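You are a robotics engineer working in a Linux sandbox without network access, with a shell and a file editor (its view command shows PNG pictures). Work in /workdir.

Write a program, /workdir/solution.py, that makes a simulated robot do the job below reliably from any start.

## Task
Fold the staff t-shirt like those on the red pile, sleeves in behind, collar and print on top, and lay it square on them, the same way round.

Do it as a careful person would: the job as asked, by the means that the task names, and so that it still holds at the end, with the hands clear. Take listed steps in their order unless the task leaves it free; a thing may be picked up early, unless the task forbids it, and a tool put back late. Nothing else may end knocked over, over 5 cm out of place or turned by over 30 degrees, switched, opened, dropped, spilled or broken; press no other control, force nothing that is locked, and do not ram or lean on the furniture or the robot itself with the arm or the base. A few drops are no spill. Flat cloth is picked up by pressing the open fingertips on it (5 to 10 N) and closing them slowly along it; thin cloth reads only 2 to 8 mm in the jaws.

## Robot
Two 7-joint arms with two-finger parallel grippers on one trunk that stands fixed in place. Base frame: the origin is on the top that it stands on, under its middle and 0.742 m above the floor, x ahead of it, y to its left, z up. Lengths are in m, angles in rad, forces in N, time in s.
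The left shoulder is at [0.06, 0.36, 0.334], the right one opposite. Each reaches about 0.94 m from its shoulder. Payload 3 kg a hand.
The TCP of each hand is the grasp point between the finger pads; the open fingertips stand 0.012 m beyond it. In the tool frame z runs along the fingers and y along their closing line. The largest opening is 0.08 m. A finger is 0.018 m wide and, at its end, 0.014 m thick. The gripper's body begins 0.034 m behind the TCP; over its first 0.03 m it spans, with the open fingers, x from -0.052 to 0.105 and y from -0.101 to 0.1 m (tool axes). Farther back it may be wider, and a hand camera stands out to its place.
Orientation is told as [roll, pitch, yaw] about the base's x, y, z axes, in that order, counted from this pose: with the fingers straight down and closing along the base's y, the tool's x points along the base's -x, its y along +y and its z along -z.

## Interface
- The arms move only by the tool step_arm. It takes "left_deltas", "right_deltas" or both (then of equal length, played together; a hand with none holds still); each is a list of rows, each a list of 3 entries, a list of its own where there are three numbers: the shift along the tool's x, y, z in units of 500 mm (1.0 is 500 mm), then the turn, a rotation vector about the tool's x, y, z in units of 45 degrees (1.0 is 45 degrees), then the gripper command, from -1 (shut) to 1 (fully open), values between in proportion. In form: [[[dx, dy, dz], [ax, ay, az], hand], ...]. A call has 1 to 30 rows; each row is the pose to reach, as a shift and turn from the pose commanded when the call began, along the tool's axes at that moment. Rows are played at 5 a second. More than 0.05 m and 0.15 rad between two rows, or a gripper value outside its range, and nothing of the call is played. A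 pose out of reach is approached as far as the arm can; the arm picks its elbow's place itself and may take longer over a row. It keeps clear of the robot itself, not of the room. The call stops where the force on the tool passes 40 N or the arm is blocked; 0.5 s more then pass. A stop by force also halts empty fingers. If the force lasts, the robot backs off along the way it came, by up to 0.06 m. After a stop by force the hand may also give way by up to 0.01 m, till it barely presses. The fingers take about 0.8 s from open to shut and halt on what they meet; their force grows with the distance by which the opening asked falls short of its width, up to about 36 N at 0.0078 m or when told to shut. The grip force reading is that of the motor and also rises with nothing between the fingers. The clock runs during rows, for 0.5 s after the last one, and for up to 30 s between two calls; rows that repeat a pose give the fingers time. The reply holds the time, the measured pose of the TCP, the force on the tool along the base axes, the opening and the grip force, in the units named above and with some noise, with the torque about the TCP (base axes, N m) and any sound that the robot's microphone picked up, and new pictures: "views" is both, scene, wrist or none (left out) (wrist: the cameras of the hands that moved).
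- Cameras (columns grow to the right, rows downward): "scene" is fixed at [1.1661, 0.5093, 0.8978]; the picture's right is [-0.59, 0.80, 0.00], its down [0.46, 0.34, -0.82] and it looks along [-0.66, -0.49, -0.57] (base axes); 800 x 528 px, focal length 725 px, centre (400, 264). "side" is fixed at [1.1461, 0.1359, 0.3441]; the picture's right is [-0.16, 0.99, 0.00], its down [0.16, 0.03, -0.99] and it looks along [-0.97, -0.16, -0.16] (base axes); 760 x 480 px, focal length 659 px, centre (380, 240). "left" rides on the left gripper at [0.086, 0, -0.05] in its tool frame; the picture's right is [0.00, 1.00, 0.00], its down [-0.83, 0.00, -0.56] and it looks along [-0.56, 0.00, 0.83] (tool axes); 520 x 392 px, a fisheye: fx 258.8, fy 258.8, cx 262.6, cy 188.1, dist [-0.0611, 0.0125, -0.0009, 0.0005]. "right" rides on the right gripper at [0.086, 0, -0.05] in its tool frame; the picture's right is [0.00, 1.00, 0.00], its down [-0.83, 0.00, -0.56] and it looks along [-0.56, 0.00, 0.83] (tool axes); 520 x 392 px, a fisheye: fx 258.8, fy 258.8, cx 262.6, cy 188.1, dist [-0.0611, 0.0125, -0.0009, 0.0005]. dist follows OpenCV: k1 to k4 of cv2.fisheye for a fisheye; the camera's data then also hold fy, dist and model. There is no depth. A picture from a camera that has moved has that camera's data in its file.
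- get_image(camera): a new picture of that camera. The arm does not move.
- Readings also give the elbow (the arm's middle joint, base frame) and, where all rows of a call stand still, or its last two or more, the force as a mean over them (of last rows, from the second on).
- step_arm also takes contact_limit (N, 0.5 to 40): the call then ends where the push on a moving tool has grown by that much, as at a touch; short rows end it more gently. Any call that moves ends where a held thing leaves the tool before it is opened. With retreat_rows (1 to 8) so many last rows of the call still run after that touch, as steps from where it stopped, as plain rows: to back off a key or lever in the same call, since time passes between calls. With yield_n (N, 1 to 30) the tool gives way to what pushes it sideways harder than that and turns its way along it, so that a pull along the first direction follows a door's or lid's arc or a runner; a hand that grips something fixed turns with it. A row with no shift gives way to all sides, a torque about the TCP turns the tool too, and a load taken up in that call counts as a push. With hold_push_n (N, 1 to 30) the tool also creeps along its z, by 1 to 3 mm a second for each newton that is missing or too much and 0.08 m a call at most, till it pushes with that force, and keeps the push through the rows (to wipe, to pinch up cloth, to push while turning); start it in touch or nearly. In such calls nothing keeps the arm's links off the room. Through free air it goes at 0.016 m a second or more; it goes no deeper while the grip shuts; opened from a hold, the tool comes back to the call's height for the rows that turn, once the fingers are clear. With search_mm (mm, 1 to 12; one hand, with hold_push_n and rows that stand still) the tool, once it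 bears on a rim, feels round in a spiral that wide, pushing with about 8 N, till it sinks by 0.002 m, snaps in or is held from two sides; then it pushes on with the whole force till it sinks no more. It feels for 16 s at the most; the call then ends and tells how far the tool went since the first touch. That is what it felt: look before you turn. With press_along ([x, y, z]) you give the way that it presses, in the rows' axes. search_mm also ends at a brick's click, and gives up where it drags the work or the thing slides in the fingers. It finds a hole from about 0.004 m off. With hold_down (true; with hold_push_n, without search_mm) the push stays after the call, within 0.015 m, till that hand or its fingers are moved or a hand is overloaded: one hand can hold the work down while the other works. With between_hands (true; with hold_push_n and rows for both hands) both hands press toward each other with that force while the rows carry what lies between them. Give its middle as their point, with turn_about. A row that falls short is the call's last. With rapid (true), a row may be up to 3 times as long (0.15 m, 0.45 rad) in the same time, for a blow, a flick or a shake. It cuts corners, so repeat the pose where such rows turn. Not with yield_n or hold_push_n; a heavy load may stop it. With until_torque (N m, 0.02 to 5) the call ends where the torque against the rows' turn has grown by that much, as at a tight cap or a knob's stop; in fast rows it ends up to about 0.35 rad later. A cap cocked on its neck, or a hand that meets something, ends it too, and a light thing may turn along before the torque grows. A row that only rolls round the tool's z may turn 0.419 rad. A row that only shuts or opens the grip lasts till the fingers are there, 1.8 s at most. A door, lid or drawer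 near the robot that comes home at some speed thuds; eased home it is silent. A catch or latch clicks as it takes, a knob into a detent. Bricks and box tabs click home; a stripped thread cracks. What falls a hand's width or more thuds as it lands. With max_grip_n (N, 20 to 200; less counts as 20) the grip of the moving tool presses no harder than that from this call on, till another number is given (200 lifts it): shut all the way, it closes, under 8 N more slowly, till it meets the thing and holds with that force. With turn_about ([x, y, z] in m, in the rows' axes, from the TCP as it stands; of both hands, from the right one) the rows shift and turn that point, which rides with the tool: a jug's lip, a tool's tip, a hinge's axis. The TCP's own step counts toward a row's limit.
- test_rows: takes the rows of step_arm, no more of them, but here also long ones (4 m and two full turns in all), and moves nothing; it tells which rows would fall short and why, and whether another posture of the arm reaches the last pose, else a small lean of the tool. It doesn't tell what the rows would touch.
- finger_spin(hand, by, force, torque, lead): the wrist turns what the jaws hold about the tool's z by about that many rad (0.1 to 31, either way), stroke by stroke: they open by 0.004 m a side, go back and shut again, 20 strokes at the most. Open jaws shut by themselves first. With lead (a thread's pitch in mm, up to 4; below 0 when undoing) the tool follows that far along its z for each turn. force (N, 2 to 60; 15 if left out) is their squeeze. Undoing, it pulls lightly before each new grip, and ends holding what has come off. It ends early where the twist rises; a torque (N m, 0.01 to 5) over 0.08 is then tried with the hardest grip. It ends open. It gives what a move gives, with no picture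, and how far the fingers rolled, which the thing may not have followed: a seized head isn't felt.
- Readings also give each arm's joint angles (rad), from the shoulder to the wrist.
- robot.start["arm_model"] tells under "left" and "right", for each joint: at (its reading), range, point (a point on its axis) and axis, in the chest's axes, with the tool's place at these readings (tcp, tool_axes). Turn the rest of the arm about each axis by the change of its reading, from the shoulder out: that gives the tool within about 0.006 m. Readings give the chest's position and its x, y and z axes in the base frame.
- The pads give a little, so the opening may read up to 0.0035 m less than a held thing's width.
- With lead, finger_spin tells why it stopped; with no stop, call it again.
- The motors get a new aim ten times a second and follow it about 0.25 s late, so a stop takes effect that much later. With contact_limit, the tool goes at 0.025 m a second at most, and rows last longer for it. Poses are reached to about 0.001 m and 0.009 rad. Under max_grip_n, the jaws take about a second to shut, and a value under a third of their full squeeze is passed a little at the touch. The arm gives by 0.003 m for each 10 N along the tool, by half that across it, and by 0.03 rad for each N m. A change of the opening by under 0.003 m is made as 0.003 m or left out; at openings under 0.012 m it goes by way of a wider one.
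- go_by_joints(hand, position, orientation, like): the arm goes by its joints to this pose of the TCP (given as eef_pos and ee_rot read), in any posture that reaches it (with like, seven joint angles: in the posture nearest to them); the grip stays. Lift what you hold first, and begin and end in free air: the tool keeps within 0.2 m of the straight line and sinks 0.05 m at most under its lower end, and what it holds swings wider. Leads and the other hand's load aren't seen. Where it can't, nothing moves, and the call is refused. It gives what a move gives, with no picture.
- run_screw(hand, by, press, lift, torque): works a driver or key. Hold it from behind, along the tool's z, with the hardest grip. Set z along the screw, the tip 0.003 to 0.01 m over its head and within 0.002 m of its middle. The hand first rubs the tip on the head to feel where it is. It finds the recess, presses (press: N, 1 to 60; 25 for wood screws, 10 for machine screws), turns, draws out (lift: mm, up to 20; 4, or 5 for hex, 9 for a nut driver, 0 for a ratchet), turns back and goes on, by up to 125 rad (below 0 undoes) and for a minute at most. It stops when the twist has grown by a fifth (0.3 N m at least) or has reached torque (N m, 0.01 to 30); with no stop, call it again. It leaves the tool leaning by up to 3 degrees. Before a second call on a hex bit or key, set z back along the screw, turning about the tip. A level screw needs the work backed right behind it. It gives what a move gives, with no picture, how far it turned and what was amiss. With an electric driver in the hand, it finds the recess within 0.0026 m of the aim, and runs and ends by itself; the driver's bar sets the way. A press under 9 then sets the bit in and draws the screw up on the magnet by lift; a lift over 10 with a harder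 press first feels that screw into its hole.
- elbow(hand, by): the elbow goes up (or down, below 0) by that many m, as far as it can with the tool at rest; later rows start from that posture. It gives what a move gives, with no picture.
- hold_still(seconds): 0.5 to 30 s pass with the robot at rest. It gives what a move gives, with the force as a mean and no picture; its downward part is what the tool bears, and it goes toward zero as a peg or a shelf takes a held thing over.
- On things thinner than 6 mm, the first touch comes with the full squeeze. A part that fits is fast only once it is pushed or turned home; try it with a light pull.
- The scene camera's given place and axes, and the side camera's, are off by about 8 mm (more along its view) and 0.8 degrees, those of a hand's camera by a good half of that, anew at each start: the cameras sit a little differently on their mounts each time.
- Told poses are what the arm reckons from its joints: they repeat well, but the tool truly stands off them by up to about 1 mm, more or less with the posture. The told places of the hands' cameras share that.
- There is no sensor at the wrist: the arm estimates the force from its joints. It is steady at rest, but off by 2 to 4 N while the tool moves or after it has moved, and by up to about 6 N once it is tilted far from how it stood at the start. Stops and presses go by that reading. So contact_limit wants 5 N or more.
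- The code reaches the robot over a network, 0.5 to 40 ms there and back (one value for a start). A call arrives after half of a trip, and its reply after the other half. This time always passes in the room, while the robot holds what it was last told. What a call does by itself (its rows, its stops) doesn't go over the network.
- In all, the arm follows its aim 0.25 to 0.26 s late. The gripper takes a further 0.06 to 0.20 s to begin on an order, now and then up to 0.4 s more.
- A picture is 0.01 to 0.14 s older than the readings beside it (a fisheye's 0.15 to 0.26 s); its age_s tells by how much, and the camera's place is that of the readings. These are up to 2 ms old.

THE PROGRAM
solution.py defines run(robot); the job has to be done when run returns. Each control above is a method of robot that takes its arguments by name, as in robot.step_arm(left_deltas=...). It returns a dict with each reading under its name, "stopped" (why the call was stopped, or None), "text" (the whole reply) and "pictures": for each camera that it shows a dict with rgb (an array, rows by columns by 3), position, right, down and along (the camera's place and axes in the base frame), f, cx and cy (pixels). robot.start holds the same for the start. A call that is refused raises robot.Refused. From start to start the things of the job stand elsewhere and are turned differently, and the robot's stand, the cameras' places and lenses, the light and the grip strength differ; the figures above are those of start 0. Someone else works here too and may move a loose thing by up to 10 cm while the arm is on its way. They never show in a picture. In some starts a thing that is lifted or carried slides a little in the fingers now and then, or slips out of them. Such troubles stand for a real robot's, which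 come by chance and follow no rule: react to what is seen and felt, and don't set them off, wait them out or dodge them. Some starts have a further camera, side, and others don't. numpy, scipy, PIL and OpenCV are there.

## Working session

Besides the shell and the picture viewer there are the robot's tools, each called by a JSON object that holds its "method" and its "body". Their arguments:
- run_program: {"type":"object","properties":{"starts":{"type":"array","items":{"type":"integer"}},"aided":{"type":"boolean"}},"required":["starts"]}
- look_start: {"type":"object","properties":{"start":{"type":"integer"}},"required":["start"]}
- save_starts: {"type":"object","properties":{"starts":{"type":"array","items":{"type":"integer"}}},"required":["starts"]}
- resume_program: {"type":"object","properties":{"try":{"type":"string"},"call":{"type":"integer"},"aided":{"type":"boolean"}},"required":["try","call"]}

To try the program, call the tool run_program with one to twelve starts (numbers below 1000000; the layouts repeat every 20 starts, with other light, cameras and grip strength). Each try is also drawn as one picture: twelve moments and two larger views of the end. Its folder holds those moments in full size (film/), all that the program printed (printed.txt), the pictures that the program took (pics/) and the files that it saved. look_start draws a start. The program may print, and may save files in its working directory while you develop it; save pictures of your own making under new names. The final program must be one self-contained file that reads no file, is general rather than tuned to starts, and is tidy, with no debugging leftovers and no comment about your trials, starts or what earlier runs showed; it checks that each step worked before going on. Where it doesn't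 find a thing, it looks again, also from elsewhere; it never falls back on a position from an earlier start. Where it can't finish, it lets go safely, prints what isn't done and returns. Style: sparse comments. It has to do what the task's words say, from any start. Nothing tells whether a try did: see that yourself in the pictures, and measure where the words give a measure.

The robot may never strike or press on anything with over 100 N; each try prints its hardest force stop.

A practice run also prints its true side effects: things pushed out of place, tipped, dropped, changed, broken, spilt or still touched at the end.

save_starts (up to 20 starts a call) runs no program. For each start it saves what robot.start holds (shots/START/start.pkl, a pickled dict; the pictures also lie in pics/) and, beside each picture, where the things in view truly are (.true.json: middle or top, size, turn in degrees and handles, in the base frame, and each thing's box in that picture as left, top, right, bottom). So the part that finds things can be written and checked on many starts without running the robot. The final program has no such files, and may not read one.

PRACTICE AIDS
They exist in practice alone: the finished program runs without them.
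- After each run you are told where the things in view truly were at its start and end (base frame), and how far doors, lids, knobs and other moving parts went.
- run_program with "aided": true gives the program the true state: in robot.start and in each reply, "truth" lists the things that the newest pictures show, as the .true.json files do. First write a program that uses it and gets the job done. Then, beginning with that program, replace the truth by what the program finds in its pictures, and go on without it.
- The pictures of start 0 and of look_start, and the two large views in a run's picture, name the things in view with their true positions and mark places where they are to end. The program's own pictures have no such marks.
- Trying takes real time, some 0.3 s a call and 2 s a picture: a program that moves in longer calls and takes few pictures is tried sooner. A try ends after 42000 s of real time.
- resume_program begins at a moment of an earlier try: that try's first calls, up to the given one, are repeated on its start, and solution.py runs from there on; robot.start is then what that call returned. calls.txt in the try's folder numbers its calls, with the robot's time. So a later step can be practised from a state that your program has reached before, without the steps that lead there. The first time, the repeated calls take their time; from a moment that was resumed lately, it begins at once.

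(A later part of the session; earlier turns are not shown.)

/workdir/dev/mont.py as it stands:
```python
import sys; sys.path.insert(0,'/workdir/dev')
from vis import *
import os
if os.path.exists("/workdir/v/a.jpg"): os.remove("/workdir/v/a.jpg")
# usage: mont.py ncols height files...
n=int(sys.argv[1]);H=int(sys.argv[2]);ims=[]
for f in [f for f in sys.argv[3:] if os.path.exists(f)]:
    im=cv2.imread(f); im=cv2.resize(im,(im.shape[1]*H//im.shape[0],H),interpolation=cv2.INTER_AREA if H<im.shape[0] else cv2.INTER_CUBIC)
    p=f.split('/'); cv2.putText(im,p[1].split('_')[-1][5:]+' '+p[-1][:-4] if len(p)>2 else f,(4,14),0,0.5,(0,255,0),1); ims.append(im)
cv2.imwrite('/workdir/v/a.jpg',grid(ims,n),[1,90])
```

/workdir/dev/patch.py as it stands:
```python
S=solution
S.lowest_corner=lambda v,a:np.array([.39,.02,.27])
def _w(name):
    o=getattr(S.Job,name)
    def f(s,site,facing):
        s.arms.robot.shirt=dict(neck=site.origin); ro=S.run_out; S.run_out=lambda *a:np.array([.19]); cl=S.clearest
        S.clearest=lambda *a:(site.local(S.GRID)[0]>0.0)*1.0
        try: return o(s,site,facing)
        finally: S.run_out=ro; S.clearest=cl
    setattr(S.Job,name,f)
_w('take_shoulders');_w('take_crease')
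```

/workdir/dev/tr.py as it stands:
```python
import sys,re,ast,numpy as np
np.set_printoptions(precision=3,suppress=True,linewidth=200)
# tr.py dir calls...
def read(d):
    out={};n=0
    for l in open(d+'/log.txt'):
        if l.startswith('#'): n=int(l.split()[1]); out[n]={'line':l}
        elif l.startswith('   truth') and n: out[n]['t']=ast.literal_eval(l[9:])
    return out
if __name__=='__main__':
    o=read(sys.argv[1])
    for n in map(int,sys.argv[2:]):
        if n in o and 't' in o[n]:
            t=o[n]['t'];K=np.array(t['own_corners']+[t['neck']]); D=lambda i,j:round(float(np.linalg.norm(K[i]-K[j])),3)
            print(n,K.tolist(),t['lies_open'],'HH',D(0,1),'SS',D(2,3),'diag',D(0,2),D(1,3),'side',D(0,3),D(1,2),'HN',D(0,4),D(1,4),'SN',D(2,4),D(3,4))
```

View /workdir/runs/010_start19/film.png

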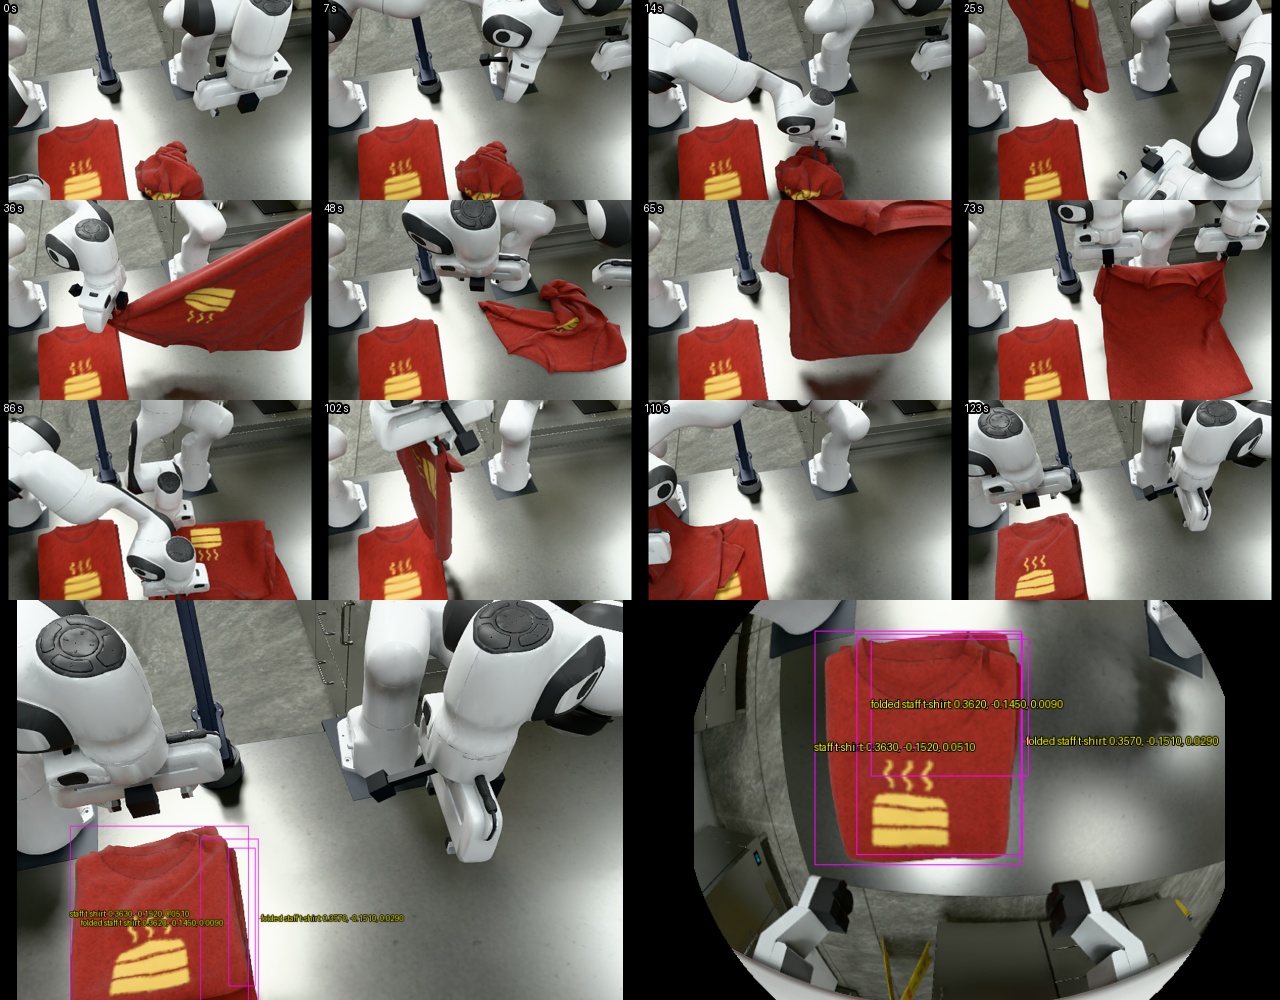

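```bash
cd /workdir && grep -v 'truth\|state' runs/010_start19/log.txt | cut -c1-220; for s in 9 13 0 8 3 5 7 18 12 17 14; do echo == $s; grep '^#' runs/010_start$s/log.txt | tail -2 | cut -c1-330; tail -2 runs/010_start$s/log.txt | head -1; done
```

```text
19 -1 {'k': 0.2, 'so': 0.04, 'push': None, 'ro': 0.05, 'rpush': None}
# 1 survey/look t 1.9 l[0.559, 0.292, 0.5] w0.08 r[0.43, -0.128, 0.54] w0.08 ['scene', 'right', 'left']  
# 2 lift_by_tip/look t 4.8 l[0.45, 0.5, 0.38] w0.08 r[0.428, -0.158, 0.416] w0.08 ['scene', 'right', 'left']  
pile [0.3641, -0.1577, -0.005] -0.3059 1.0
# 3 lift_by_tip/look t 7.1 l[0.45, 0.5, 0.381] w0.08 r[0.338, 0.229, 0.29] w0.08 ['scene', 'right', 'left']  
pinch {'right': ([0.381, 0.19, 0.0], np.float64(2.72), np.float64(0.0), 0.0)}
# 4 lift_by_tip/pinch t 10.5 r[0.381, 0.191, 0.028] w0.06   
# 5 lift_by_tip/pinch t 12.2 r[0.381, 0.191, 0.015] w0.06  stopped in row 6 (right hand): the force on the tool changed by as much as was asked; the commanded pose now lies on the row's line, as far along as the tool got
# 6 lift_by_tip/pinch t 14.3 r[0.381, 0.191, 0.016] w0.0064 ['scene', 'right']  
# 7 lift_by_tip t 20.1 r[0.38, -0.006, 1.038] w0.006   
# 8 take_lowest/look t 22.6 l[0.388, 0.22, 0.282] w0.08 ['scene', 'left']  
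# 9 take_lowest/look t 24.6 l[0.568, 0.118, 0.282] w0.08 ['scene', 'left']  
# 10 take_lowest/look t 26.2 l[0.491, 0.192, 0.282] w0.08 ['scene', 'left']  
corner [0.3373, 0.01, 0.29]
# 11 take_lowest t 28.3 l[0.334, 0.002, 0.315] w0.08 ['scene', 'left']  
# 12 take_lowest t 30.4 l[0.334, 0.002, 0.316] w0.0036   
spread [0.47, 0.29, -0.0012] 160.0 0.6975
# 13 spread t 35.7 l[0.549, 0.508, 0.697] w0.0036 r[0.36, -0.011, 0.267] w0.006 ['scene', 'right', 'left']  
# 14 spread get_image ['taken']
# 15 spread t 38.7 l[0.388, 0.565, 0.461] w0.0036 r[0.201, 0.048, 0.033] w0.006   
# 16 spread t 40.7 r[0.2, 0.048, 0.033] w0.0796   
# 17 spread t 43.9 l[0.201, 0.545, 0.13] w0.0036 r[0.201, 0.046, 0.233] w0.0796   
# 18 spread t 45.4 l[0.201, 0.545, 0.129] w0.08   
# 19 view_site/look t 48.2 l[0.512, 0.465, 0.399] w0.08 r[0.39, 0.125, 0.399] w0.0796 ['scene', 'right', 'left']  
pinch {'left': ([0.53, 0.483, -0.001], np.float64(-0.78), np.float64(0.0), 0.0), 'right': ([0.264, 0.215, -0.001], np.float64(-0.78), np.float64(0.0), 0.0)}
# 20 take_shoulders/pinch t 51.2 l[0.529, 0.482, 0.027] w0.04 r[0.264, 0.215, 0.027] w0.0396   
# 21 take_shoulders/pinch t 52.8 l[0.53, 0.482, 0.014] w0.04  stopped in row 5 (left hand): the force on the tool changed by as much as was asked; the commanded pose now lies on the row's line, as far along as the tool g
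# 22 take_shoulders/pinch t 54.3 r[0.264, 0.216, 0.015] w0.0396  stopped in row 5 (right hand): the force on the tool changed by as much as was asked; the commanded pose now lies on the row's line, as far along as the to
# 23 take_shoulders/pinch t 59.8 l[0.53, 0.482, 0.014] w0.004 r[0.264, 0.215, 0.015] w0.0032 ['scene', 'right', 'left']  
halve [0.61, 0.25, -0.0012] 170.0 0.1843 0.6284
# 24 halve t 64.8 l[0.522, 0.454, 0.688] w0.0036 r[0.46, 0.091, 0.686] w0.0032   
# 25 halve t 68.3 l[0.68, 0.425, 0.677] w0.0036 r[0.619, 0.062, 0.677] w0.0032 ['scene', 'right', 'left']  
# 26 halve get_image ['taken']
# 27 halve t 73.5 l[0.296, 0.493, 0.307] w0.0036 r[0.233, 0.13, 0.307] w0.0032 ['scene']  
# 28 halve t 77.3 l[0.599, 0.44, 0.024] w0.0036 r[0.535, 0.077, 0.039] w0.0032 ['scene']  
# 29 halve t 78.4 l[0.598, 0.44, 0.024] w0.0396 r[0.535, 0.076, 0.038] w0.0402   
# 30 view_site/look t 80.8 l[0.541, 0.446, 0.4] w0.0796 r[0.477, 0.087, 0.4] w0.08 ['scene', 'right', 'left']  
crease [0.606, 0.262, -0.0012] 0.312
pinch {'right': ([0.548, 0.132, -0.001], np.float64(2.97), np.float64(0.0), 0.0), 'left': ([0.303, 0.175, -0.001], np.float64(-0.17), np.float64(0.08), 0.0)}
# 31 take_crease/pinch t 85.8 l[0.303, 0.175, 0.026] w0.0496 r[0.548, 0.133, 0.026] w0.05   
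# 32 take_crease/pinch t 87.2 r[0.548, 0.132, 0.017] w0.05  stopped in row 4 (right hand): the force on the tool changed by as much as was asked; the commanded pose now lies on the row's line, as far along as the tool go
# 33 take_crease/pinch t 88.7 l[0.303, 0.175, 0.017] w0.0498  stopped in row 4 (left hand): the force on the tool changed by as much as was asked; the commanded pose now lies on the row's line, as far along as the tool g
# 34 take_crease/pinch t 90.4 l[0.303, 0.176, 0.017] w0.0062 r[0.548, 0.133, 0.018] w0.0068 ['scene', 'right', 'left']  
# 35 lay_on_pile t 94.0 l[0.327, 0.31, 0.338] w0.0062 r[0.572, 0.266, 0.339] w0.0064 ['scene']  
# 36 lay_on_pile t 101.7 l[0.466, 0.033, 0.578] w0.006 r[0.228, -0.043, 0.579] w0.006   
# 37 lay_on_pile t 104.7 l[0.498, -0.039, 0.578] w0.006 r[0.25, -0.038, 0.578] w0.006 ['scene', 'right', 'left']  
# 38 lay_on_pile get_image ['taken']
# 39 lay_on_pile t 109.8 l[0.497, -0.308, 0.323] w0.0058 r[0.247, -0.307, 0.323] w0.0054 ['scene']  
# 40 lay_on_pile t 114.9 l[0.498, -0.033, 0.068] w0.0058 r[0.249, -0.032, 0.069] w0.0054 ['scene', 'right', 'left']  
# 41 lay_on_pile t 116.0 l[0.499, -0.033, 0.068] w0.0348 r[0.249, -0.033, 0.069] w0.0354   
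# 42 lay_on_pile t 117.5 l[0.498, 0.0, 0.129] w0.0348 r[0.244, -0.009, 0.134] w0.0354   
# 43 lay_on_pile/look t 122.7 l[0.472, 0.27, 0.334] w0.0798 r[0.347, -0.095, 0.338] w0.08 ['scene', 'right', 'left']  ['left hand out of reach, approached as far as the arm can: row 12 (row 12: joint 2, 7 at its end (1 i
Traceback (most recent call last):
  File "solution.py", line 677, in run
    try: _run(Spy(robot))
         ~~~~^^^^^^^^^^^^
  File "solution.py", line 646, in run
    job.lay_on_pile(*job.take_crease(site, facing))
    ~~~~~~~~~~~~~~~^^^^^^^^^^^^^^^^^^^^^^^^^^^^^^^^
  File "solution.py", line 626, in lay_on_pile
    self.look(*self.route({h: (self.arms.place(h) + 0.15 * UP, self.yaw[h]) for h in HANDS}),
    ~~~~~~~~~^^^^^^^^^^^^^^^^^^^^^^^^^^^^^^^^^^^^^^^^^^^^^^^^^^^^^^^^^^^^^^^^^^^^^^^^^^^^^^^^
  File "solution.py", line 438, in look
    self.go(*steps, {"rows": 2}, views="both", **FAST)
    ~~~~~~~^^^^^^^^^^^^^^^^^^^^^^^^^^^^^^^^^^^^^^^^^^^
  File "solution.py", line 424, in go
    raise Setback(self.arms.reading["stopped"] or "a pose was out of reach")
<run_path>.Setback: a pose was out of reach

== 9
# 20 take_shoulders/pinch t 53.2 l[0.48, 0.588, 0.021] w0.0297 r[0.33, 0.298, 0.021] w0.0302   
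# 21 take_shoulders/pinch t 60.0 l[0.481, 0.588, 0.009] w0.0 r[0.331, 0.298, 0.01] w0.0016 ['scene', 'right', 'left']  
<run_path>.Setback: the pinch came up empty
== 13
# 2 lift_by_tip/look t 4.7 l[0.449, 0.5, 0.38] w0.0799 r[0.43, -0.094, 0.415] w0.0799 ['scene', 'right', 'left']  
# 3 lift_by_tip/look t 7.6 l[0.451, 0.499, 0.38] w0.0799 r[0.236, 0.26, 0.29] w0.0799 ['scene', 'right', 'left']  ['right hand out of reach, approached as far as the arm can: row 7 (row 7: the arm would meet the other arm; short by 0.006 m and 0.017 rad)']
<run_path>.Setback: a pose was out of reach
== 0
# 5 lift_by_tip/pinch t 13.7 l[0.26, 0.095, 0.01] w0.0599  stopped in row 6 (left hand): the force on the tool changed by as much as was asked; the commanded pose now lies on the row's line, as far along as the tool got 
# 6 lift_by_tip/pinch t 15.1 l[0.26, 0.095, 0.011] w0.0 ['scene', 'left']  
<run_path>.Setback: the pinch came up empty
== 8
# 5 lift_by_tip/pinch t 14.1 l[0.257, -0.021, 0.004] w0.0598  stopped in row 8 (left hand): the force on the tool changed by as much as was asked; the commanded pose now lies on the row's line, as far along as the tool got 
# 6 lift_by_tip/pinch t 15.4 l[0.257, -0.021, 0.004] w0.0 ['scene', 'left']  
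<run_path>.Setback: the pinch came up empty
== 3
# 5 lift_by_tip/pinch t 12.3 l[0.487, -0.05, 0.007] w0.06  stopped in row 7 (left hand): the force on the tool changed by as much as was asked; the commanded pose now lies on the row's line, as far along as the tool got 
# 6 lift_by_tip/pinch t 13.7 l[0.487, -0.05, 0.008] w0.0 ['scene', 'left']  
<run_path>.Setback: the pinch came up empty
== 5
# 19 view_site/look t 51.7 l[0.377, 0.101, 0.389] w0.08 r[0.438, -0.253, 0.39] w0.08 ['scene', 'right', 'left']  
# 20 take_shoulders/pinch t 55.9 l[0.372, 0.104, 0.043] w0.04 r[0.402, -0.299, 0.046] w0.04  stopped in row 9 (right hand): the force on the tool passed its limit at 55 N (the readings are from after the stop); the commanded pose is now the measured one 
<run_path>.Setback: stopped in row 9 (right hand): the force on the tool passed its limit at 55 N (the readings are from after the stop); the commanded pose is now the measured one
== 7
# 20 take_shoulders/pinch t 50.6 l[0.35, 0.203, 0.024] w0.0398 r[0.276, -0.227, 0.024] w0.04   
# 21 take_shoulders/pinch t 53.9 l[0.35, 0.202, 0.012] w0.0 r[0.273, -0.225, 0.016] w0.0022 ['scene', 'right', 'left']  
<run_path>.Setback: the pinch came up empty
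== 18
# 5 lift_by_tip/pinch t 13.1 l[0.602, 0.008, 0.006] w0.0599  stopped in row 8 (left hand): the force on the tool changed by as much as was asked; the commanded pose now lies on the row's line, as far along as the tool got 
# 6 lift_by_tip/pinch t 14.4 l[0.602, 0.008, 0.006] w0.0 ['scene', 'left']  
<run_path>.Setback: the pinch came up empty
== 12
# 25 halve t 74.9 l[0.34, 0.171, 0.298] w0.0032 r[0.656, 0.024, 0.298] w0.0036 ['scene']  
# 26 halve t 79.3 l[0.218, -0.09, 0.028] w0.0032 r[0.526, -0.254, 0.071] w0.0036 ['scene']  ["left hand out of reach, approached as far as the arm can: row 16 (row 16: the arm would meet the robot's body; short by 0.023 m and 0.035 rad)"]
<run_path>.Setback: a pose was out of reach
== 17
# 19 view_site/look t 52.5 l[0.316, -0.017, 0.391] w0.0801 r[0.378, -0.373, 0.389] w0.0801 ['scene', 'right', 'left']  
# 20 take_shoulders/pinch t 55.2 l[0.277, 0.018, 0.05] w0.0304 r[0.196, -0.315, 0.058] w0.0299   ['right hand out of reach, approached as far as the arm can: row 8 (row 8: joint 4 at its end (1 is at the shoulder); short by 0.01 m and 0.052 rad)']
<run_path>.Setback: a pose was out of reach
== 14
# 20 take_shoulders/pinch t 53.8 l[0.35, 0.172, 0.02] w0.04 r[0.349, -0.234, 0.021] w0.04   
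# 21 take_shoulders/pinch t 56.5 l[0.35, 0.172, 0.008] w0.0 r[0.349, -0.234, 0.018] w0.0042 ['scene', 'right', 'left']  
<run_path>.Setback: the pinch came up empty
```

```bash
cd /workdir
d=runs/010_start19; python3 dev/mont.py 4 330 $d/c010_left.png $d/c011_left.png $d/c013_scene.png $d/c014_side.png $d/c019_scene.png $d/c019_left.png $d/c019_right.png $d/c026_side.png $d/c028_scene.png $d/c030_left.png $d/c030_right.png $d/c038_side.png $d/c039_scene.png $d/c040_scene.png $d/c043_scene.png $d/c043_right.png
```

```text
(no output)
```

View /workdir/v/a.jpg

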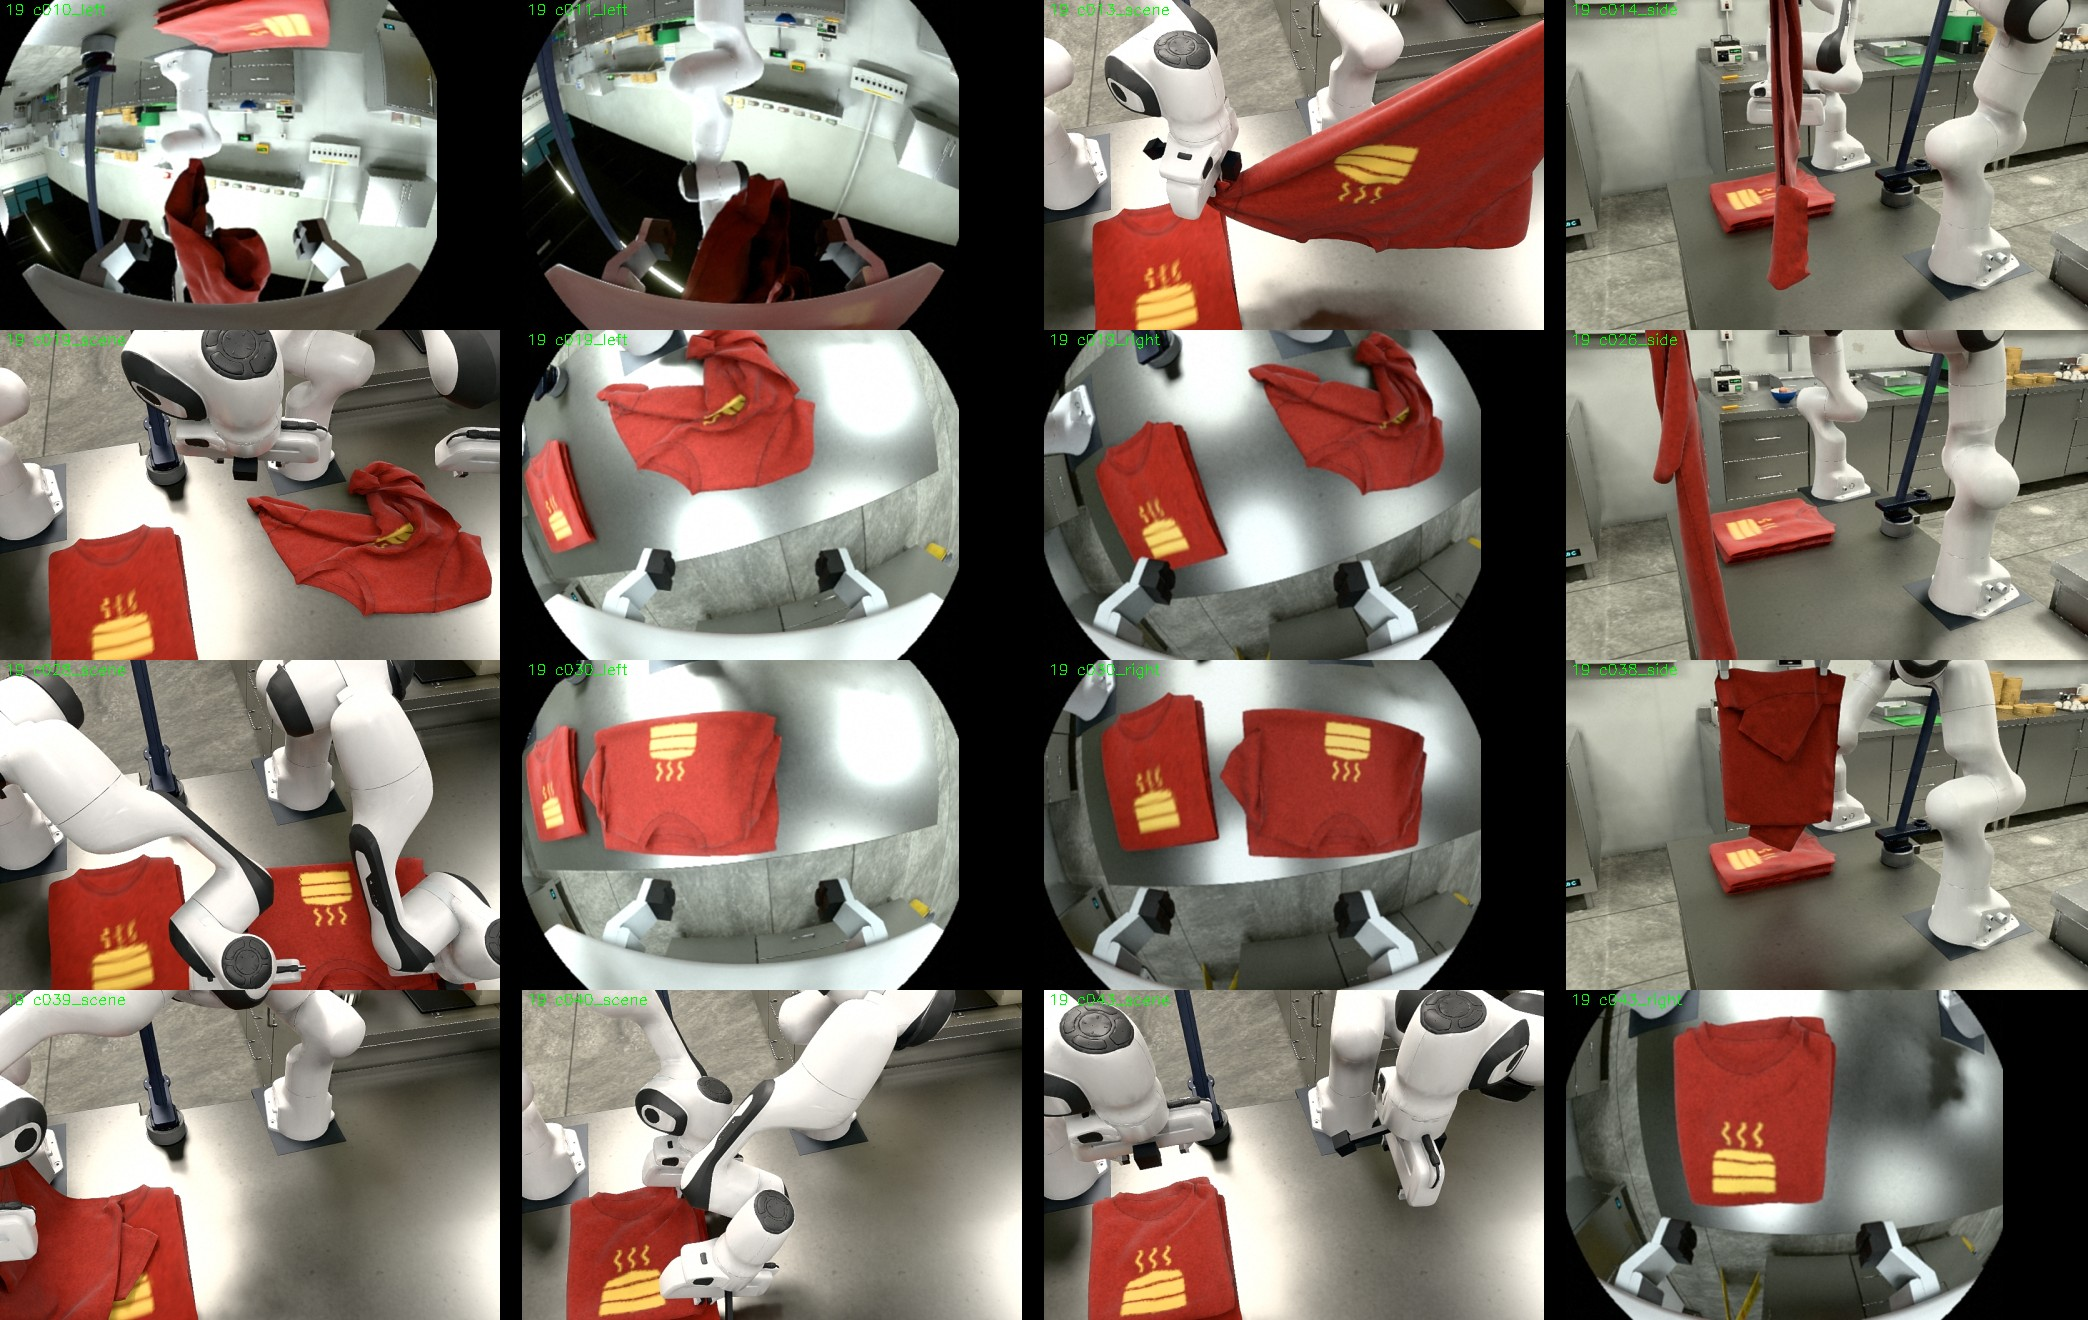

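```bash
cd /workdir && f=""; for s in 9 5 7 12 17 14; do d=runs/010_start$s; n=$(grep 'view_site/look' $d/log.txt | head -1 | awk '{printf "%03d",$2}'); m=$(grep ' spread t' $d/log.txt | grep scene | head -1 | awk '{printf "%03d",$2}'); f="$f $d/c${m}_scene.png $d/c${n}_scene.png $d/c${n}_left.png $d/c${n}_right.png"; echo $s; grep '^corner\|^spread\|^pinch\|take_lowest t' $d/log.txt | cut -c1-200; done; python3 dev/mont.py 4 300 $f
```

```text
9
pinch {'right': ([0.305, 0.17, 0.0], np.float64(2.5), np.float64(0.0), 0.0)}
corner [0.3056, -0.0084, 0.275]
# 11 take_lowest t 31.4 l[0.302, -0.015, 0.298] w0.08 ['scene', 'left']  
# 12 take_lowest t 33.0 l[0.302, -0.015, 0.298] w0.0031   
spread [0.48, 0.39, -0.0071] 175.0 0.7153
pinch {'left': ([0.48, 0.588, -0.007], np.float64(-0.48), np.float64(0.0), 0.0), 'right': ([0.331, 0.297, -0.007], np.float64(-0.48), np.float64(0.0), 0.0)}
5
pinch {'left': ([0.282, -0.087, 0.0], np.float64(-2.89), np.float64(0.0), 0.0)}
corner [0.3652, 0.0684, 0.26]
# 11 take_lowest t 33.1 r[0.36, 0.076, 0.286] w0.08 ['scene', 'right']  
# 12 take_lowest t 34.8 r[0.36, 0.075, 0.286] w0.003   
spread [0.27, -0.1, -0.0113] 10.0 0.73
pinch {'left': ([0.372, 0.104, -0.011], np.float64(0.07), np.float64(0.0), 0.0), 'right': ([0.402, -0.301, -0.011], np.float64(0.07), np.float64(0.0), 0.04)}
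7
pinch {'left': ([0.523, -0.011, 0.0], np.float64(-2.86), np.float64(0.0), 0.0)}
corner [0.4435, -0.0402, 0.34]
# 11 take_lowest t 29.0 r[0.438, -0.033, 0.364] w0.0801 ['scene', 'right']  
# 12 take_lowest t 30.6 r[0.438, -0.033, 0.363] w0.0028   
spread [0.27, -0.08, -0.0043] 10.0 0.6494
pinch {'left': ([0.35, 0.202, -0.004], np.float64(-0.17), np.float64(0.0), 0.0), 'right': ([0.277, -0.225, -0.004], np.float64(-0.17), np.float64(0.36), 0.001)}
12
pinch {'left': ([0.209, -0.017, 0.0], np.float64(-2.62), np.float64(0.0), 0.0)}
corner [0.3776, 0.0667, 0.265]
# 11 take_lowest t 28.6 r[0.374, 0.074, 0.289] w0.08 ['scene', 'right']  
# 12 take_lowest t 34.2 r[0.374, 0.074, 0.289] w0.004   
spread [0.27, -0.1, -0.0081] 10.0 0.7246
pinch {'left': ([0.468, 0.079, -0.008], np.float64(-0.14), np.float64(0.0), 0.0), 'right': ([0.418, -0.274, 0.032], np.float64(-0.14), np.float64(0.0), 0.0)}
17
pinch {'left': ([0.424, 0.016, 0.0], np.float64(-2.83), np.float64(0.0), 0.0)}
corner [0.4405, -0.0559, 0.33]
# 11 take_lowest t 30.0 r[0.436, -0.049, 0.354] w0.0801 ['scene', 'right']  
# 12 take_lowest t 35.5 r[0.436, -0.049, 0.353] w0.0039   
spread [0.21, -0.22, -0.01] 10.0 0.6601
pinch {'left': ([0.277, 0.018, -0.01], np.float64(-0.26), np.float64(0.0), 0.0), 'right': ([0.193, -0.315, -0.01], np.float64(0.08), np.float64(0.64), 0.102)}
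14
pinch {'left': ([0.217, -0.02, 0.0], np.float64(-2.9), np.float64(0.0), 0.0)}
corner [0.3652, 0.069, 0.265]
# 11 take_lowest t 29.5 r[0.362, 0.077, 0.287] w0.0801 ['scene', 'right']  
# 12 take_lowest t 31.3 r[0.362, 0.077, 0.287] w0.0034   
spread [0.24, -0.06, -0.0069] 5.0 0.7251
pinch {'left': ([0.349, 0.172, -0.007], np.float64(0.0), np.float64(0.0), 0.0), 'right': ([0.348, -0.234, -0.007], np.float64(-0.33), np.float64(-0.16), 0.008)}
```

View /workdir/v/a.jpg

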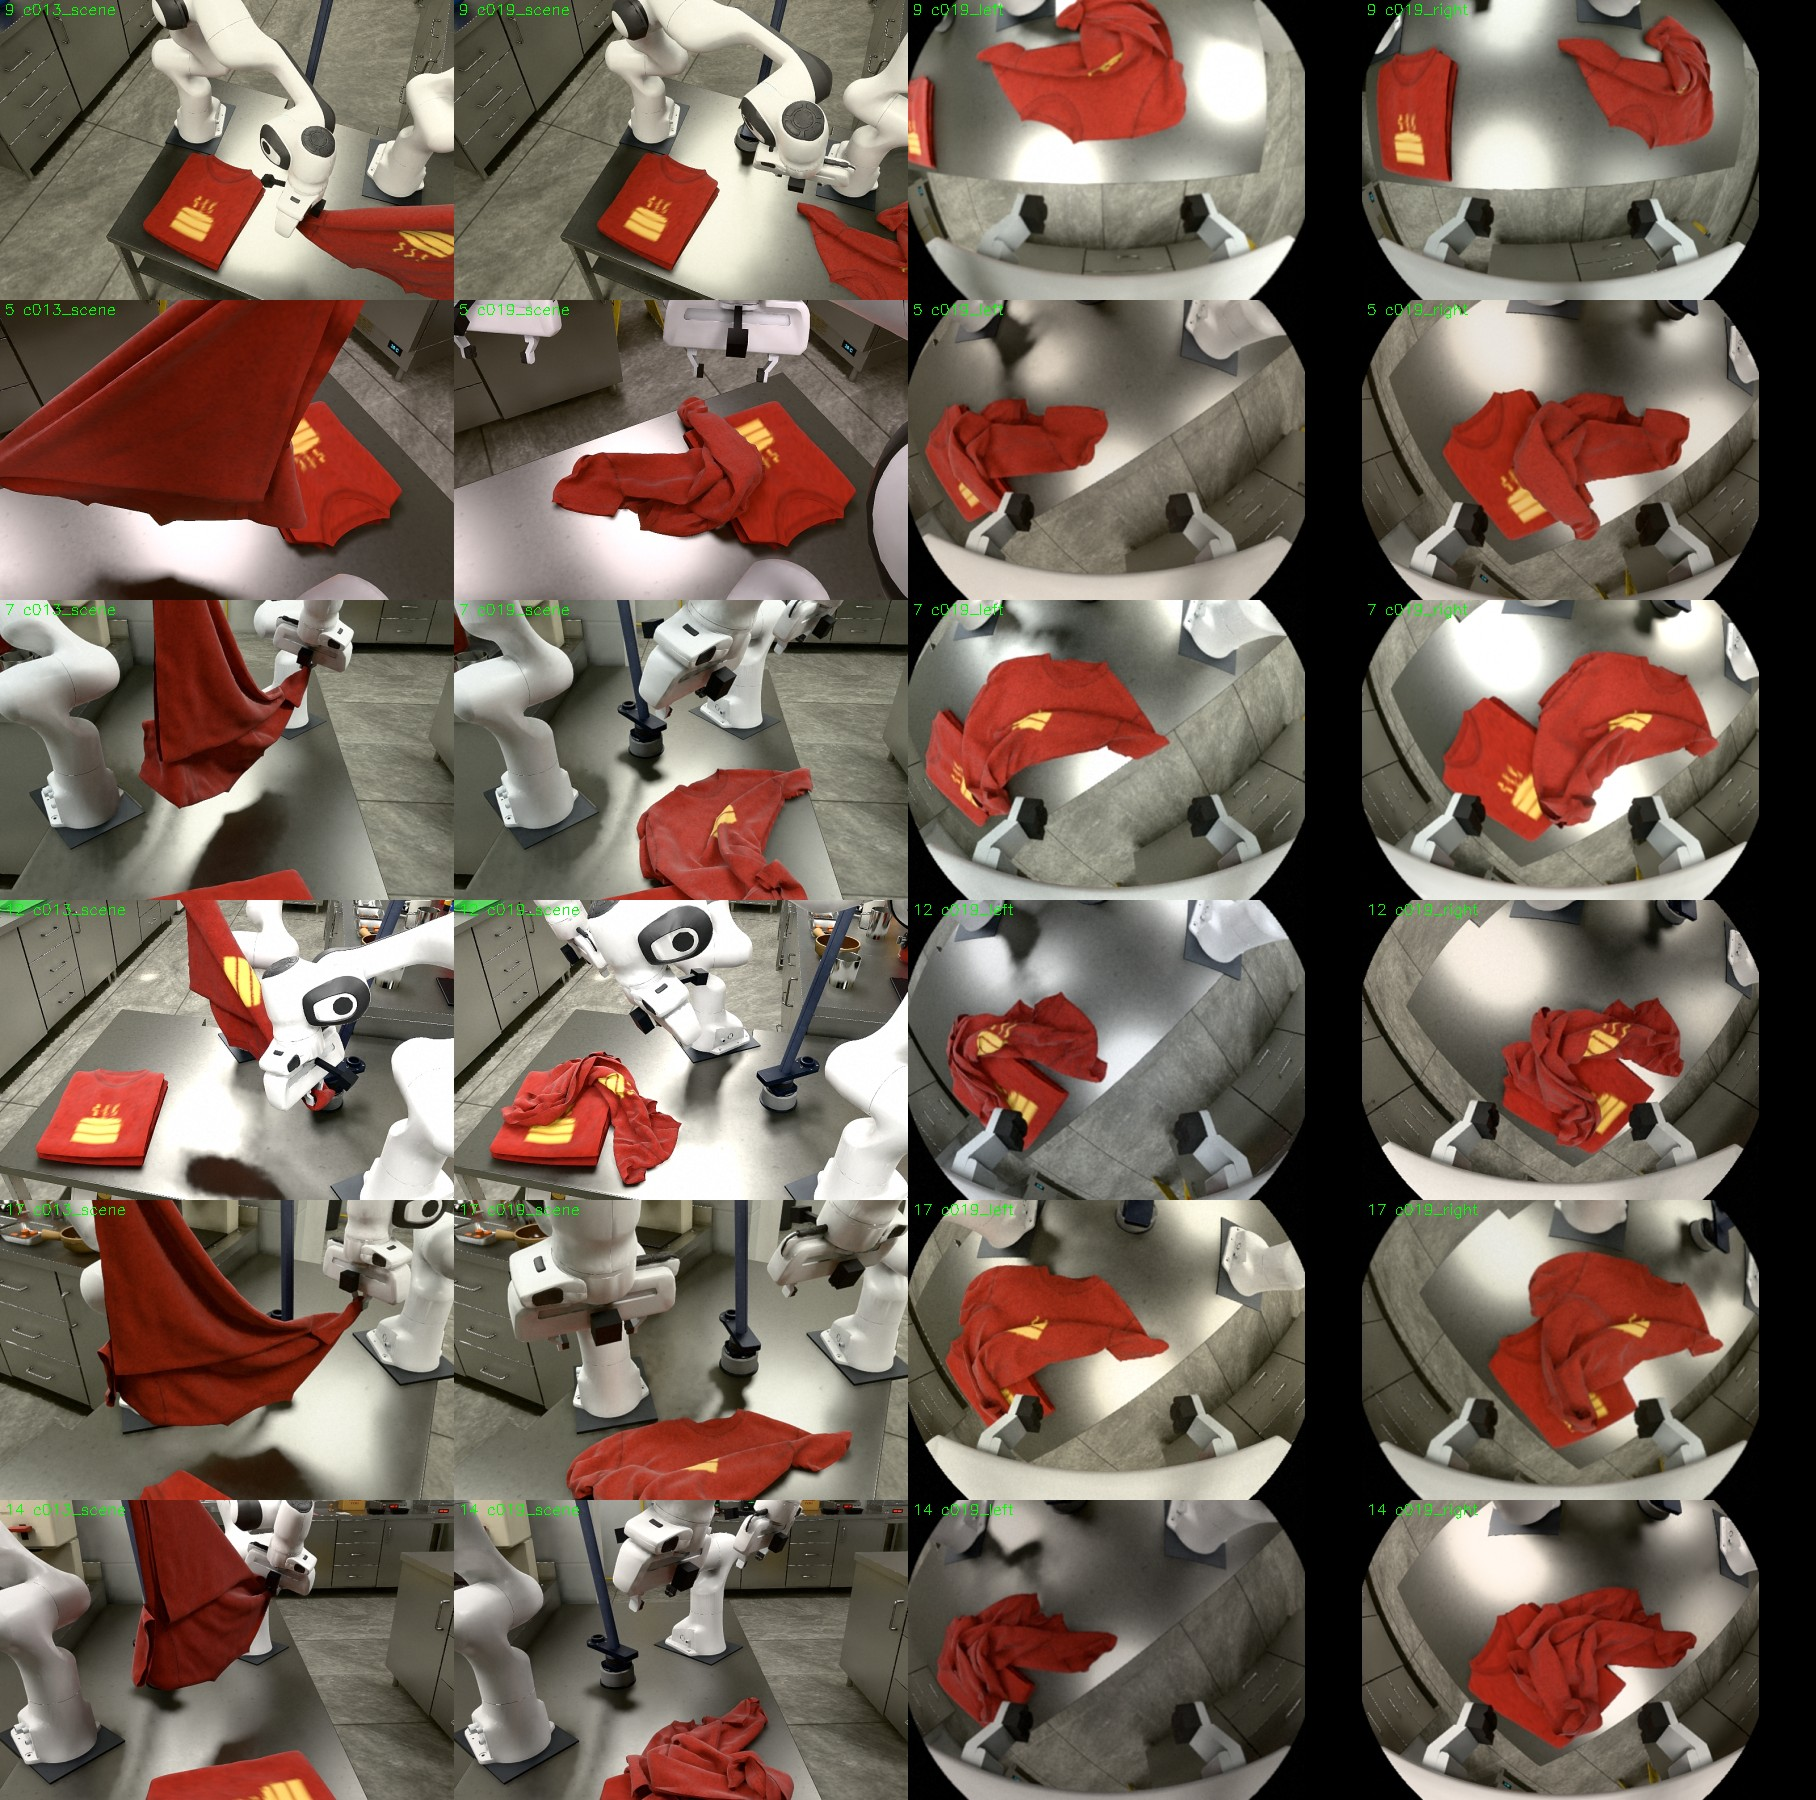

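```bash
cd /workdir && for s in 19 9 5 7 12 17 14; do echo == $s; grep '^# 13 ' runs/010_start$s/log.txt | cut -c1-100; python3 dev/tr.py runs/010_start$s 6 10 13 19; done; ls runs/010_start5/film; f=""; for s in 5 12 14 7; do d=runs/010_start$s; f="$f $d/c006_left.png $d/c008_scene.png $d/c013_left.png $d/c013_right.png $(ls $d/film/* | sed -n '8,9p')"; done; python3 dev/mont.py 6 250 $f
```

```text
== 19
# 13 spread t 35.7 l[0.549, 0.508, 0.697] w0.0036 r[0.36, -0.011, 0.267] w0.006 ['scene', 'right', '
6 [[0.49, 0.227, 0.004], [0.514, 0.121, 0.001], [0.368, 0.206, 0.015], [0.558, 0.199, 0.0], [0.458, 0.024, 0.004]] 0.11 HH 0.109 SS 0.191 diag 0.124 0.09 side 0.074 0.17 HN 0.206 0.112 SN 0.203 0.202
10 [[0.329, 0.009, 0.288], [0.437, 0.015, 0.506], [0.385, -0.009, 1.054], [0.457, 0.01, 0.396], [0.386, -0.076, 0.738]] 0.07 HH 0.243 SS 0.662 diag 0.768 0.112 side 0.167 0.551 HN 0.461 0.254 SN 0.323 0.36
13 [[0.545, 0.536, 0.674], [0.539, 0.444, 0.284], [0.374, 0.001, 0.267], [0.534, 0.487, 0.202], [0.439, 0.203, 0.118]] 0.11 HH 0.401 SS 0.516 diag 0.694 0.093 side 0.475 0.473 HN 0.657 0.309 SN 0.259 0.311
19 [[0.222, 0.504, 0.043], [0.37, 0.659, 0.002], [0.165, 0.179, 0.009], [0.514, 0.605, 0.0], [0.452, 0.295, 0.001]] 0.41 HH 0.218 SS 0.551 diag 0.332 0.154 side 0.312 0.522 HN 0.314 0.373 SN 0.31 0.316
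== 9
# 13 spread t 38.4 l[0.501, 0.632, 0.702] w0.0031 r[0.452, 0.071, 0.263] w0.0063 ['scene', 'right', 
6 [[0.421, 0.198, -0.001], [0.442, 0.092, -0.004], [0.298, 0.185, 0.013], [0.488, 0.169, -0.004], [0.384, -0.004, -0.001]] 0.11 HH 0.108 SS 0.191 diag 0.124 0.09 side 0.073 0.172 HN 0.205 0.112 SN 0.208 0.202
10 [[0.308, 0.009, 0.273], [0.379, 0.022, 0.49], [0.377, -0.008, 1.054], [0.444, 0.002, 0.383], [0.369, -0.076, 0.728]] 0.07 HH 0.229 SS 0.674 diag 0.784 0.127 side 0.175 0.565 HN 0.467 0.258 SN 0.333 0.362
13 [[0.509, 0.657, 0.677], [0.496, 0.562, 0.273], [0.459, 0.085, 0.267], [0.491, 0.618, 0.193], [0.471, 0.314, 0.111]] 0.1 HH 0.415 SS 0.539 diag 0.706 0.098 side 0.486 0.478 HN 0.663 0.297 SN 0.277 0.315
19 [[0.222, 0.505, 0.007], [0.367, 0.74, 0.002], [0.215, 0.207, 0.013], [0.442, 0.741, -0.004], [0.459, 0.415, -0.004]] 0.43 HH 0.276 SS 0.58 diag 0.298 0.075 side 0.323 0.554 HN 0.254 0.338 SN 0.321 0.326
== 5
# 13 spread t 39.8 l[0.214, 0.214, 0.259] w0.0047 r[0.313, -0.353, 0.706] w0.003 ['scene', 'right', 
6 [[0.351, 0.016, -0.002], [0.443, -0.042, -0.006], [0.282, -0.086, 0.004], [0.418, 0.045, -0.006], [0.472, -0.149, -0.002]] 0.11 HH 0.109 SS 0.189 diag 0.123 0.091 side 0.073 0.167 HN 0.205 0.111 SN 0.2 0.201
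10 [[0.375, 0.065, 0.26], [0.385, -0.061, 0.478], [0.382, -0.002, 1.041], [0.403, -0.086, 0.375], [0.319, 0.001, 0.717]] 0.07 HH 0.252 SS 0.672 diag 0.784 0.108 side 0.192 0.566 HN 0.465 0.256 SN 0.33 0.363
13 [[0.321, -0.366, 0.688], [0.286, -0.278, 0.275], [0.213, 0.213, 0.259], [0.323, -0.333, 0.203], [0.285, -0.025, 0.123]] 0.13 HH 0.424 SS 0.56 diag 0.729 0.098 side 0.486 0.497 HN 0.661 0.295 SN 0.283 0.32
19 [[0.74, -0.146, -0.005], [0.455, -0.283, 0.046], [0.359, 0.102, 0.001], [0.457, -0.306, 0.033], [0.368, -0.1, 0.002]] 0.29 HH 0.32 SS 0.421 diag 0.455 0.026 side 0.327 0.399 HN 0.375 0.207 SN 0.202 0.227
== 7
# 13 spread t 35.6 l[0.214, 0.235, 0.266] w0.0048 r[0.303, -0.269, 0.663] w0.0025 ['scene', 'right',
6 [[0.471, -0.126, 0.002], [0.377, -0.073, -0.001], [0.538, -0.009, 0.003], [0.406, -0.158, -0.002], [0.341, 0.033, 0.002]] 0.11 HH 0.108 SS 0.199 diag 0.135 0.09 side 0.073 0.173 HN 0.205 0.112 SN 0.201 0.202
10 [[0.453, -0.045, 0.343], [0.356, 0.009, 0.558], [0.385, -0.009, 1.022], [0.363, 0.026, 0.444], [0.465, -0.008, 0.786]] 0.06 HH 0.242 SS 0.579 diag 0.683 0.115 side 0.153 0.465 HN 0.445 0.253 SN 0.249 0.359
13 [[0.311, -0.292, 0.672], [0.304, -0.291, 0.234], [0.207, 0.253, 0.262], [0.243, -0.285, 0.144], [0.248, -0.009, 0.054]] 0.15 HH 0.438 SS 0.552 diag 0.69 0.109 side 0.532 0.553 HN 0.683 0.339 SN 0.337 0.29
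19 [[0.579, -0.186, 0.087], [0.441, -0.276, -0.001], [0.396, 0.272, -0.021], [0.374, -0.282, -0.002], [0.226, 0.004, 0.002]] 0.42 HH 0.187 SS 0.555 diag 0.505 0.067 side 0.243 0.55 HN 0.41 0.353 SN 0.318 0.322
== 12
# 13 spread t 39.0 l[0.213, 0.217, 0.261] w0.004 r[0.315, -0.347, 0.705] w0.004 ['scene', 'right', '
6 [[0.25, 0.102, -0.001], [0.353, 0.065, -0.004], [0.201, -0.021, 0.008], [0.31, 0.144, -0.005], [0.405, -0.034, -0.001]] 0.11 HH 0.109 SS 0.198 diag 0.133 0.09 side 0.073 0.175 HN 0.206 0.112 SN 0.205 0.202
10 [[0.379, 0.079, 0.265], [0.384, -0.028, 0.475], [0.379, 0.004, 1.051], [0.387, -0.061, 0.376], [0.299, -0.035, 0.724]] 0.07 HH 0.236 SS 0.678 diag 0.79 0.104 side 0.179 0.577 HN 0.48 0.263 SN 0.339 0.36
13 [[0.312, -0.376, 0.696], [0.309, -0.257, 0.293], [0.215, 0.207, 0.257], [0.295, -0.283, 0.355], [0.23, -0.032, 0.205]] 0.15 HH 0.42 SS 0.506 diag 0.736 0.069 side 0.354 0.475 HN 0.605 0.254 SN 0.245 0.3
19 [[0.751, -0.213, 0.043], [0.507, -0.389, 0.015], [0.481, 0.12, 0.006], [0.417, -0.296, 0.027], [0.345, -0.084, 0.002]] 0.29 HH 0.302 SS 0.421 diag 0.43 0.13 side 0.345 0.51 HN 0.428 0.346 SN 0.245 0.225
== 17
# 13 spread t 40.1 l[0.153, 0.096, 0.26] w0.0055 r[0.244, -0.419, 0.664] w0.0039 ['scene', 'right', 
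6 [[0.377, -0.094, -0.003], [0.279, -0.046, -0.006], [0.442, 0.014, 0.01], [0.313, -0.129, -0.007], [0.238, 0.057, -0.003]] 0.11 HH 0.109 SS 0.193 diag 0.127 0.09 side 0.073 0.174 HN 0.205 0.111 SN 0.209 0.201
10 [[0.449, -0.061, 0.33], [0.373, 0.023, 0.548], [0.383, 0.01, 1.025], [0.351, 0.04, 0.431], [0.467, 0.007, 0.77]] 0.06 HH 0.246 SS 0.596 diag 0.702 0.12 side 0.173 0.477 HN 0.446 0.242 SN 0.268 0.36
13 [[0.249, -0.438, 0.676], [0.251, -0.431, 0.238], [0.154, 0.113, 0.264], [0.208, -0.454, 0.141], [0.219, -0.151, 0.061]] 0.14 HH 0.438 SS 0.583 diag 0.695 0.109 side 0.537 0.553 HN 0.679 0.333 SN 0.339 0.314
19 [[0.555, -0.336, 0.085], [0.359, -0.411, 0.033], [0.333, 0.137, 0.015], [0.279, -0.449, -0.007], [0.208, -0.142, -0.006]] 0.42 HH 0.216 SS 0.589 diag 0.527 0.097 side 0.312 0.549 HN 0.408 0.311 SN 0.306 0.315
== 14
# 13 spread t 36.2 l[0.212, 0.26, 0.263] w0.0042 r[0.263, -0.309, 0.706] w0.0034 ['scene', 'right', 
6 [[0.282, 0.088, 0.0], [0.374, 0.03, -0.003], [0.208, -0.02, 0.004], [0.349, 0.116, -0.004], [0.403, -0.078, 0.0]] 0.11 HH 0.109 SS 0.196 diag 0.131 0.09 side 0.073 0.174 HN 0.205 0.112 SN 0.203 0.201
10 [[0.378, 0.076, 0.264], [0.383, -0.027, 0.473], [0.382, -0.003, 1.05], [0.399, -0.059, 0.375], [0.303, -0.071, 0.723]] 0.08 HH 0.233 SS 0.678 diag 0.79 0.104 side 0.176 0.577 HN 0.488 0.266 SN 0.343 0.361
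13 [[0.261, -0.339, 0.708], [0.288, -0.212, 0.308], [0.211, 0.251, 0.255], [0.256, -0.281, 0.193], [0.243, 0.034, 0.121]] 0.12 HH 0.421 SS 0.537 diag 0.746 0.138 side 0.518 0.472 HN 0.696 0.312 SN 0.257 0.323
19 [[0.568, -0.218, 0.07], [0.458, -0.355, 0.043], [0.382, 0.158, 0.009], [0.379, -0.263, 0.036], [0.328, -0.031, -0.003]] 0.28 HH 0.178 SS 0.422 diag 0.424 0.121 side 0.197 0.52 HN 0.313 0.352 SN 0.197 0.241
00_0s.png
01_2s.png
02_5s.png
03_14s.png
04_20s.png
05_27s.png
06_29s.png
07_31s.png
08_33s.png
09_47s.png
10_52s.png
11_56s.png
```

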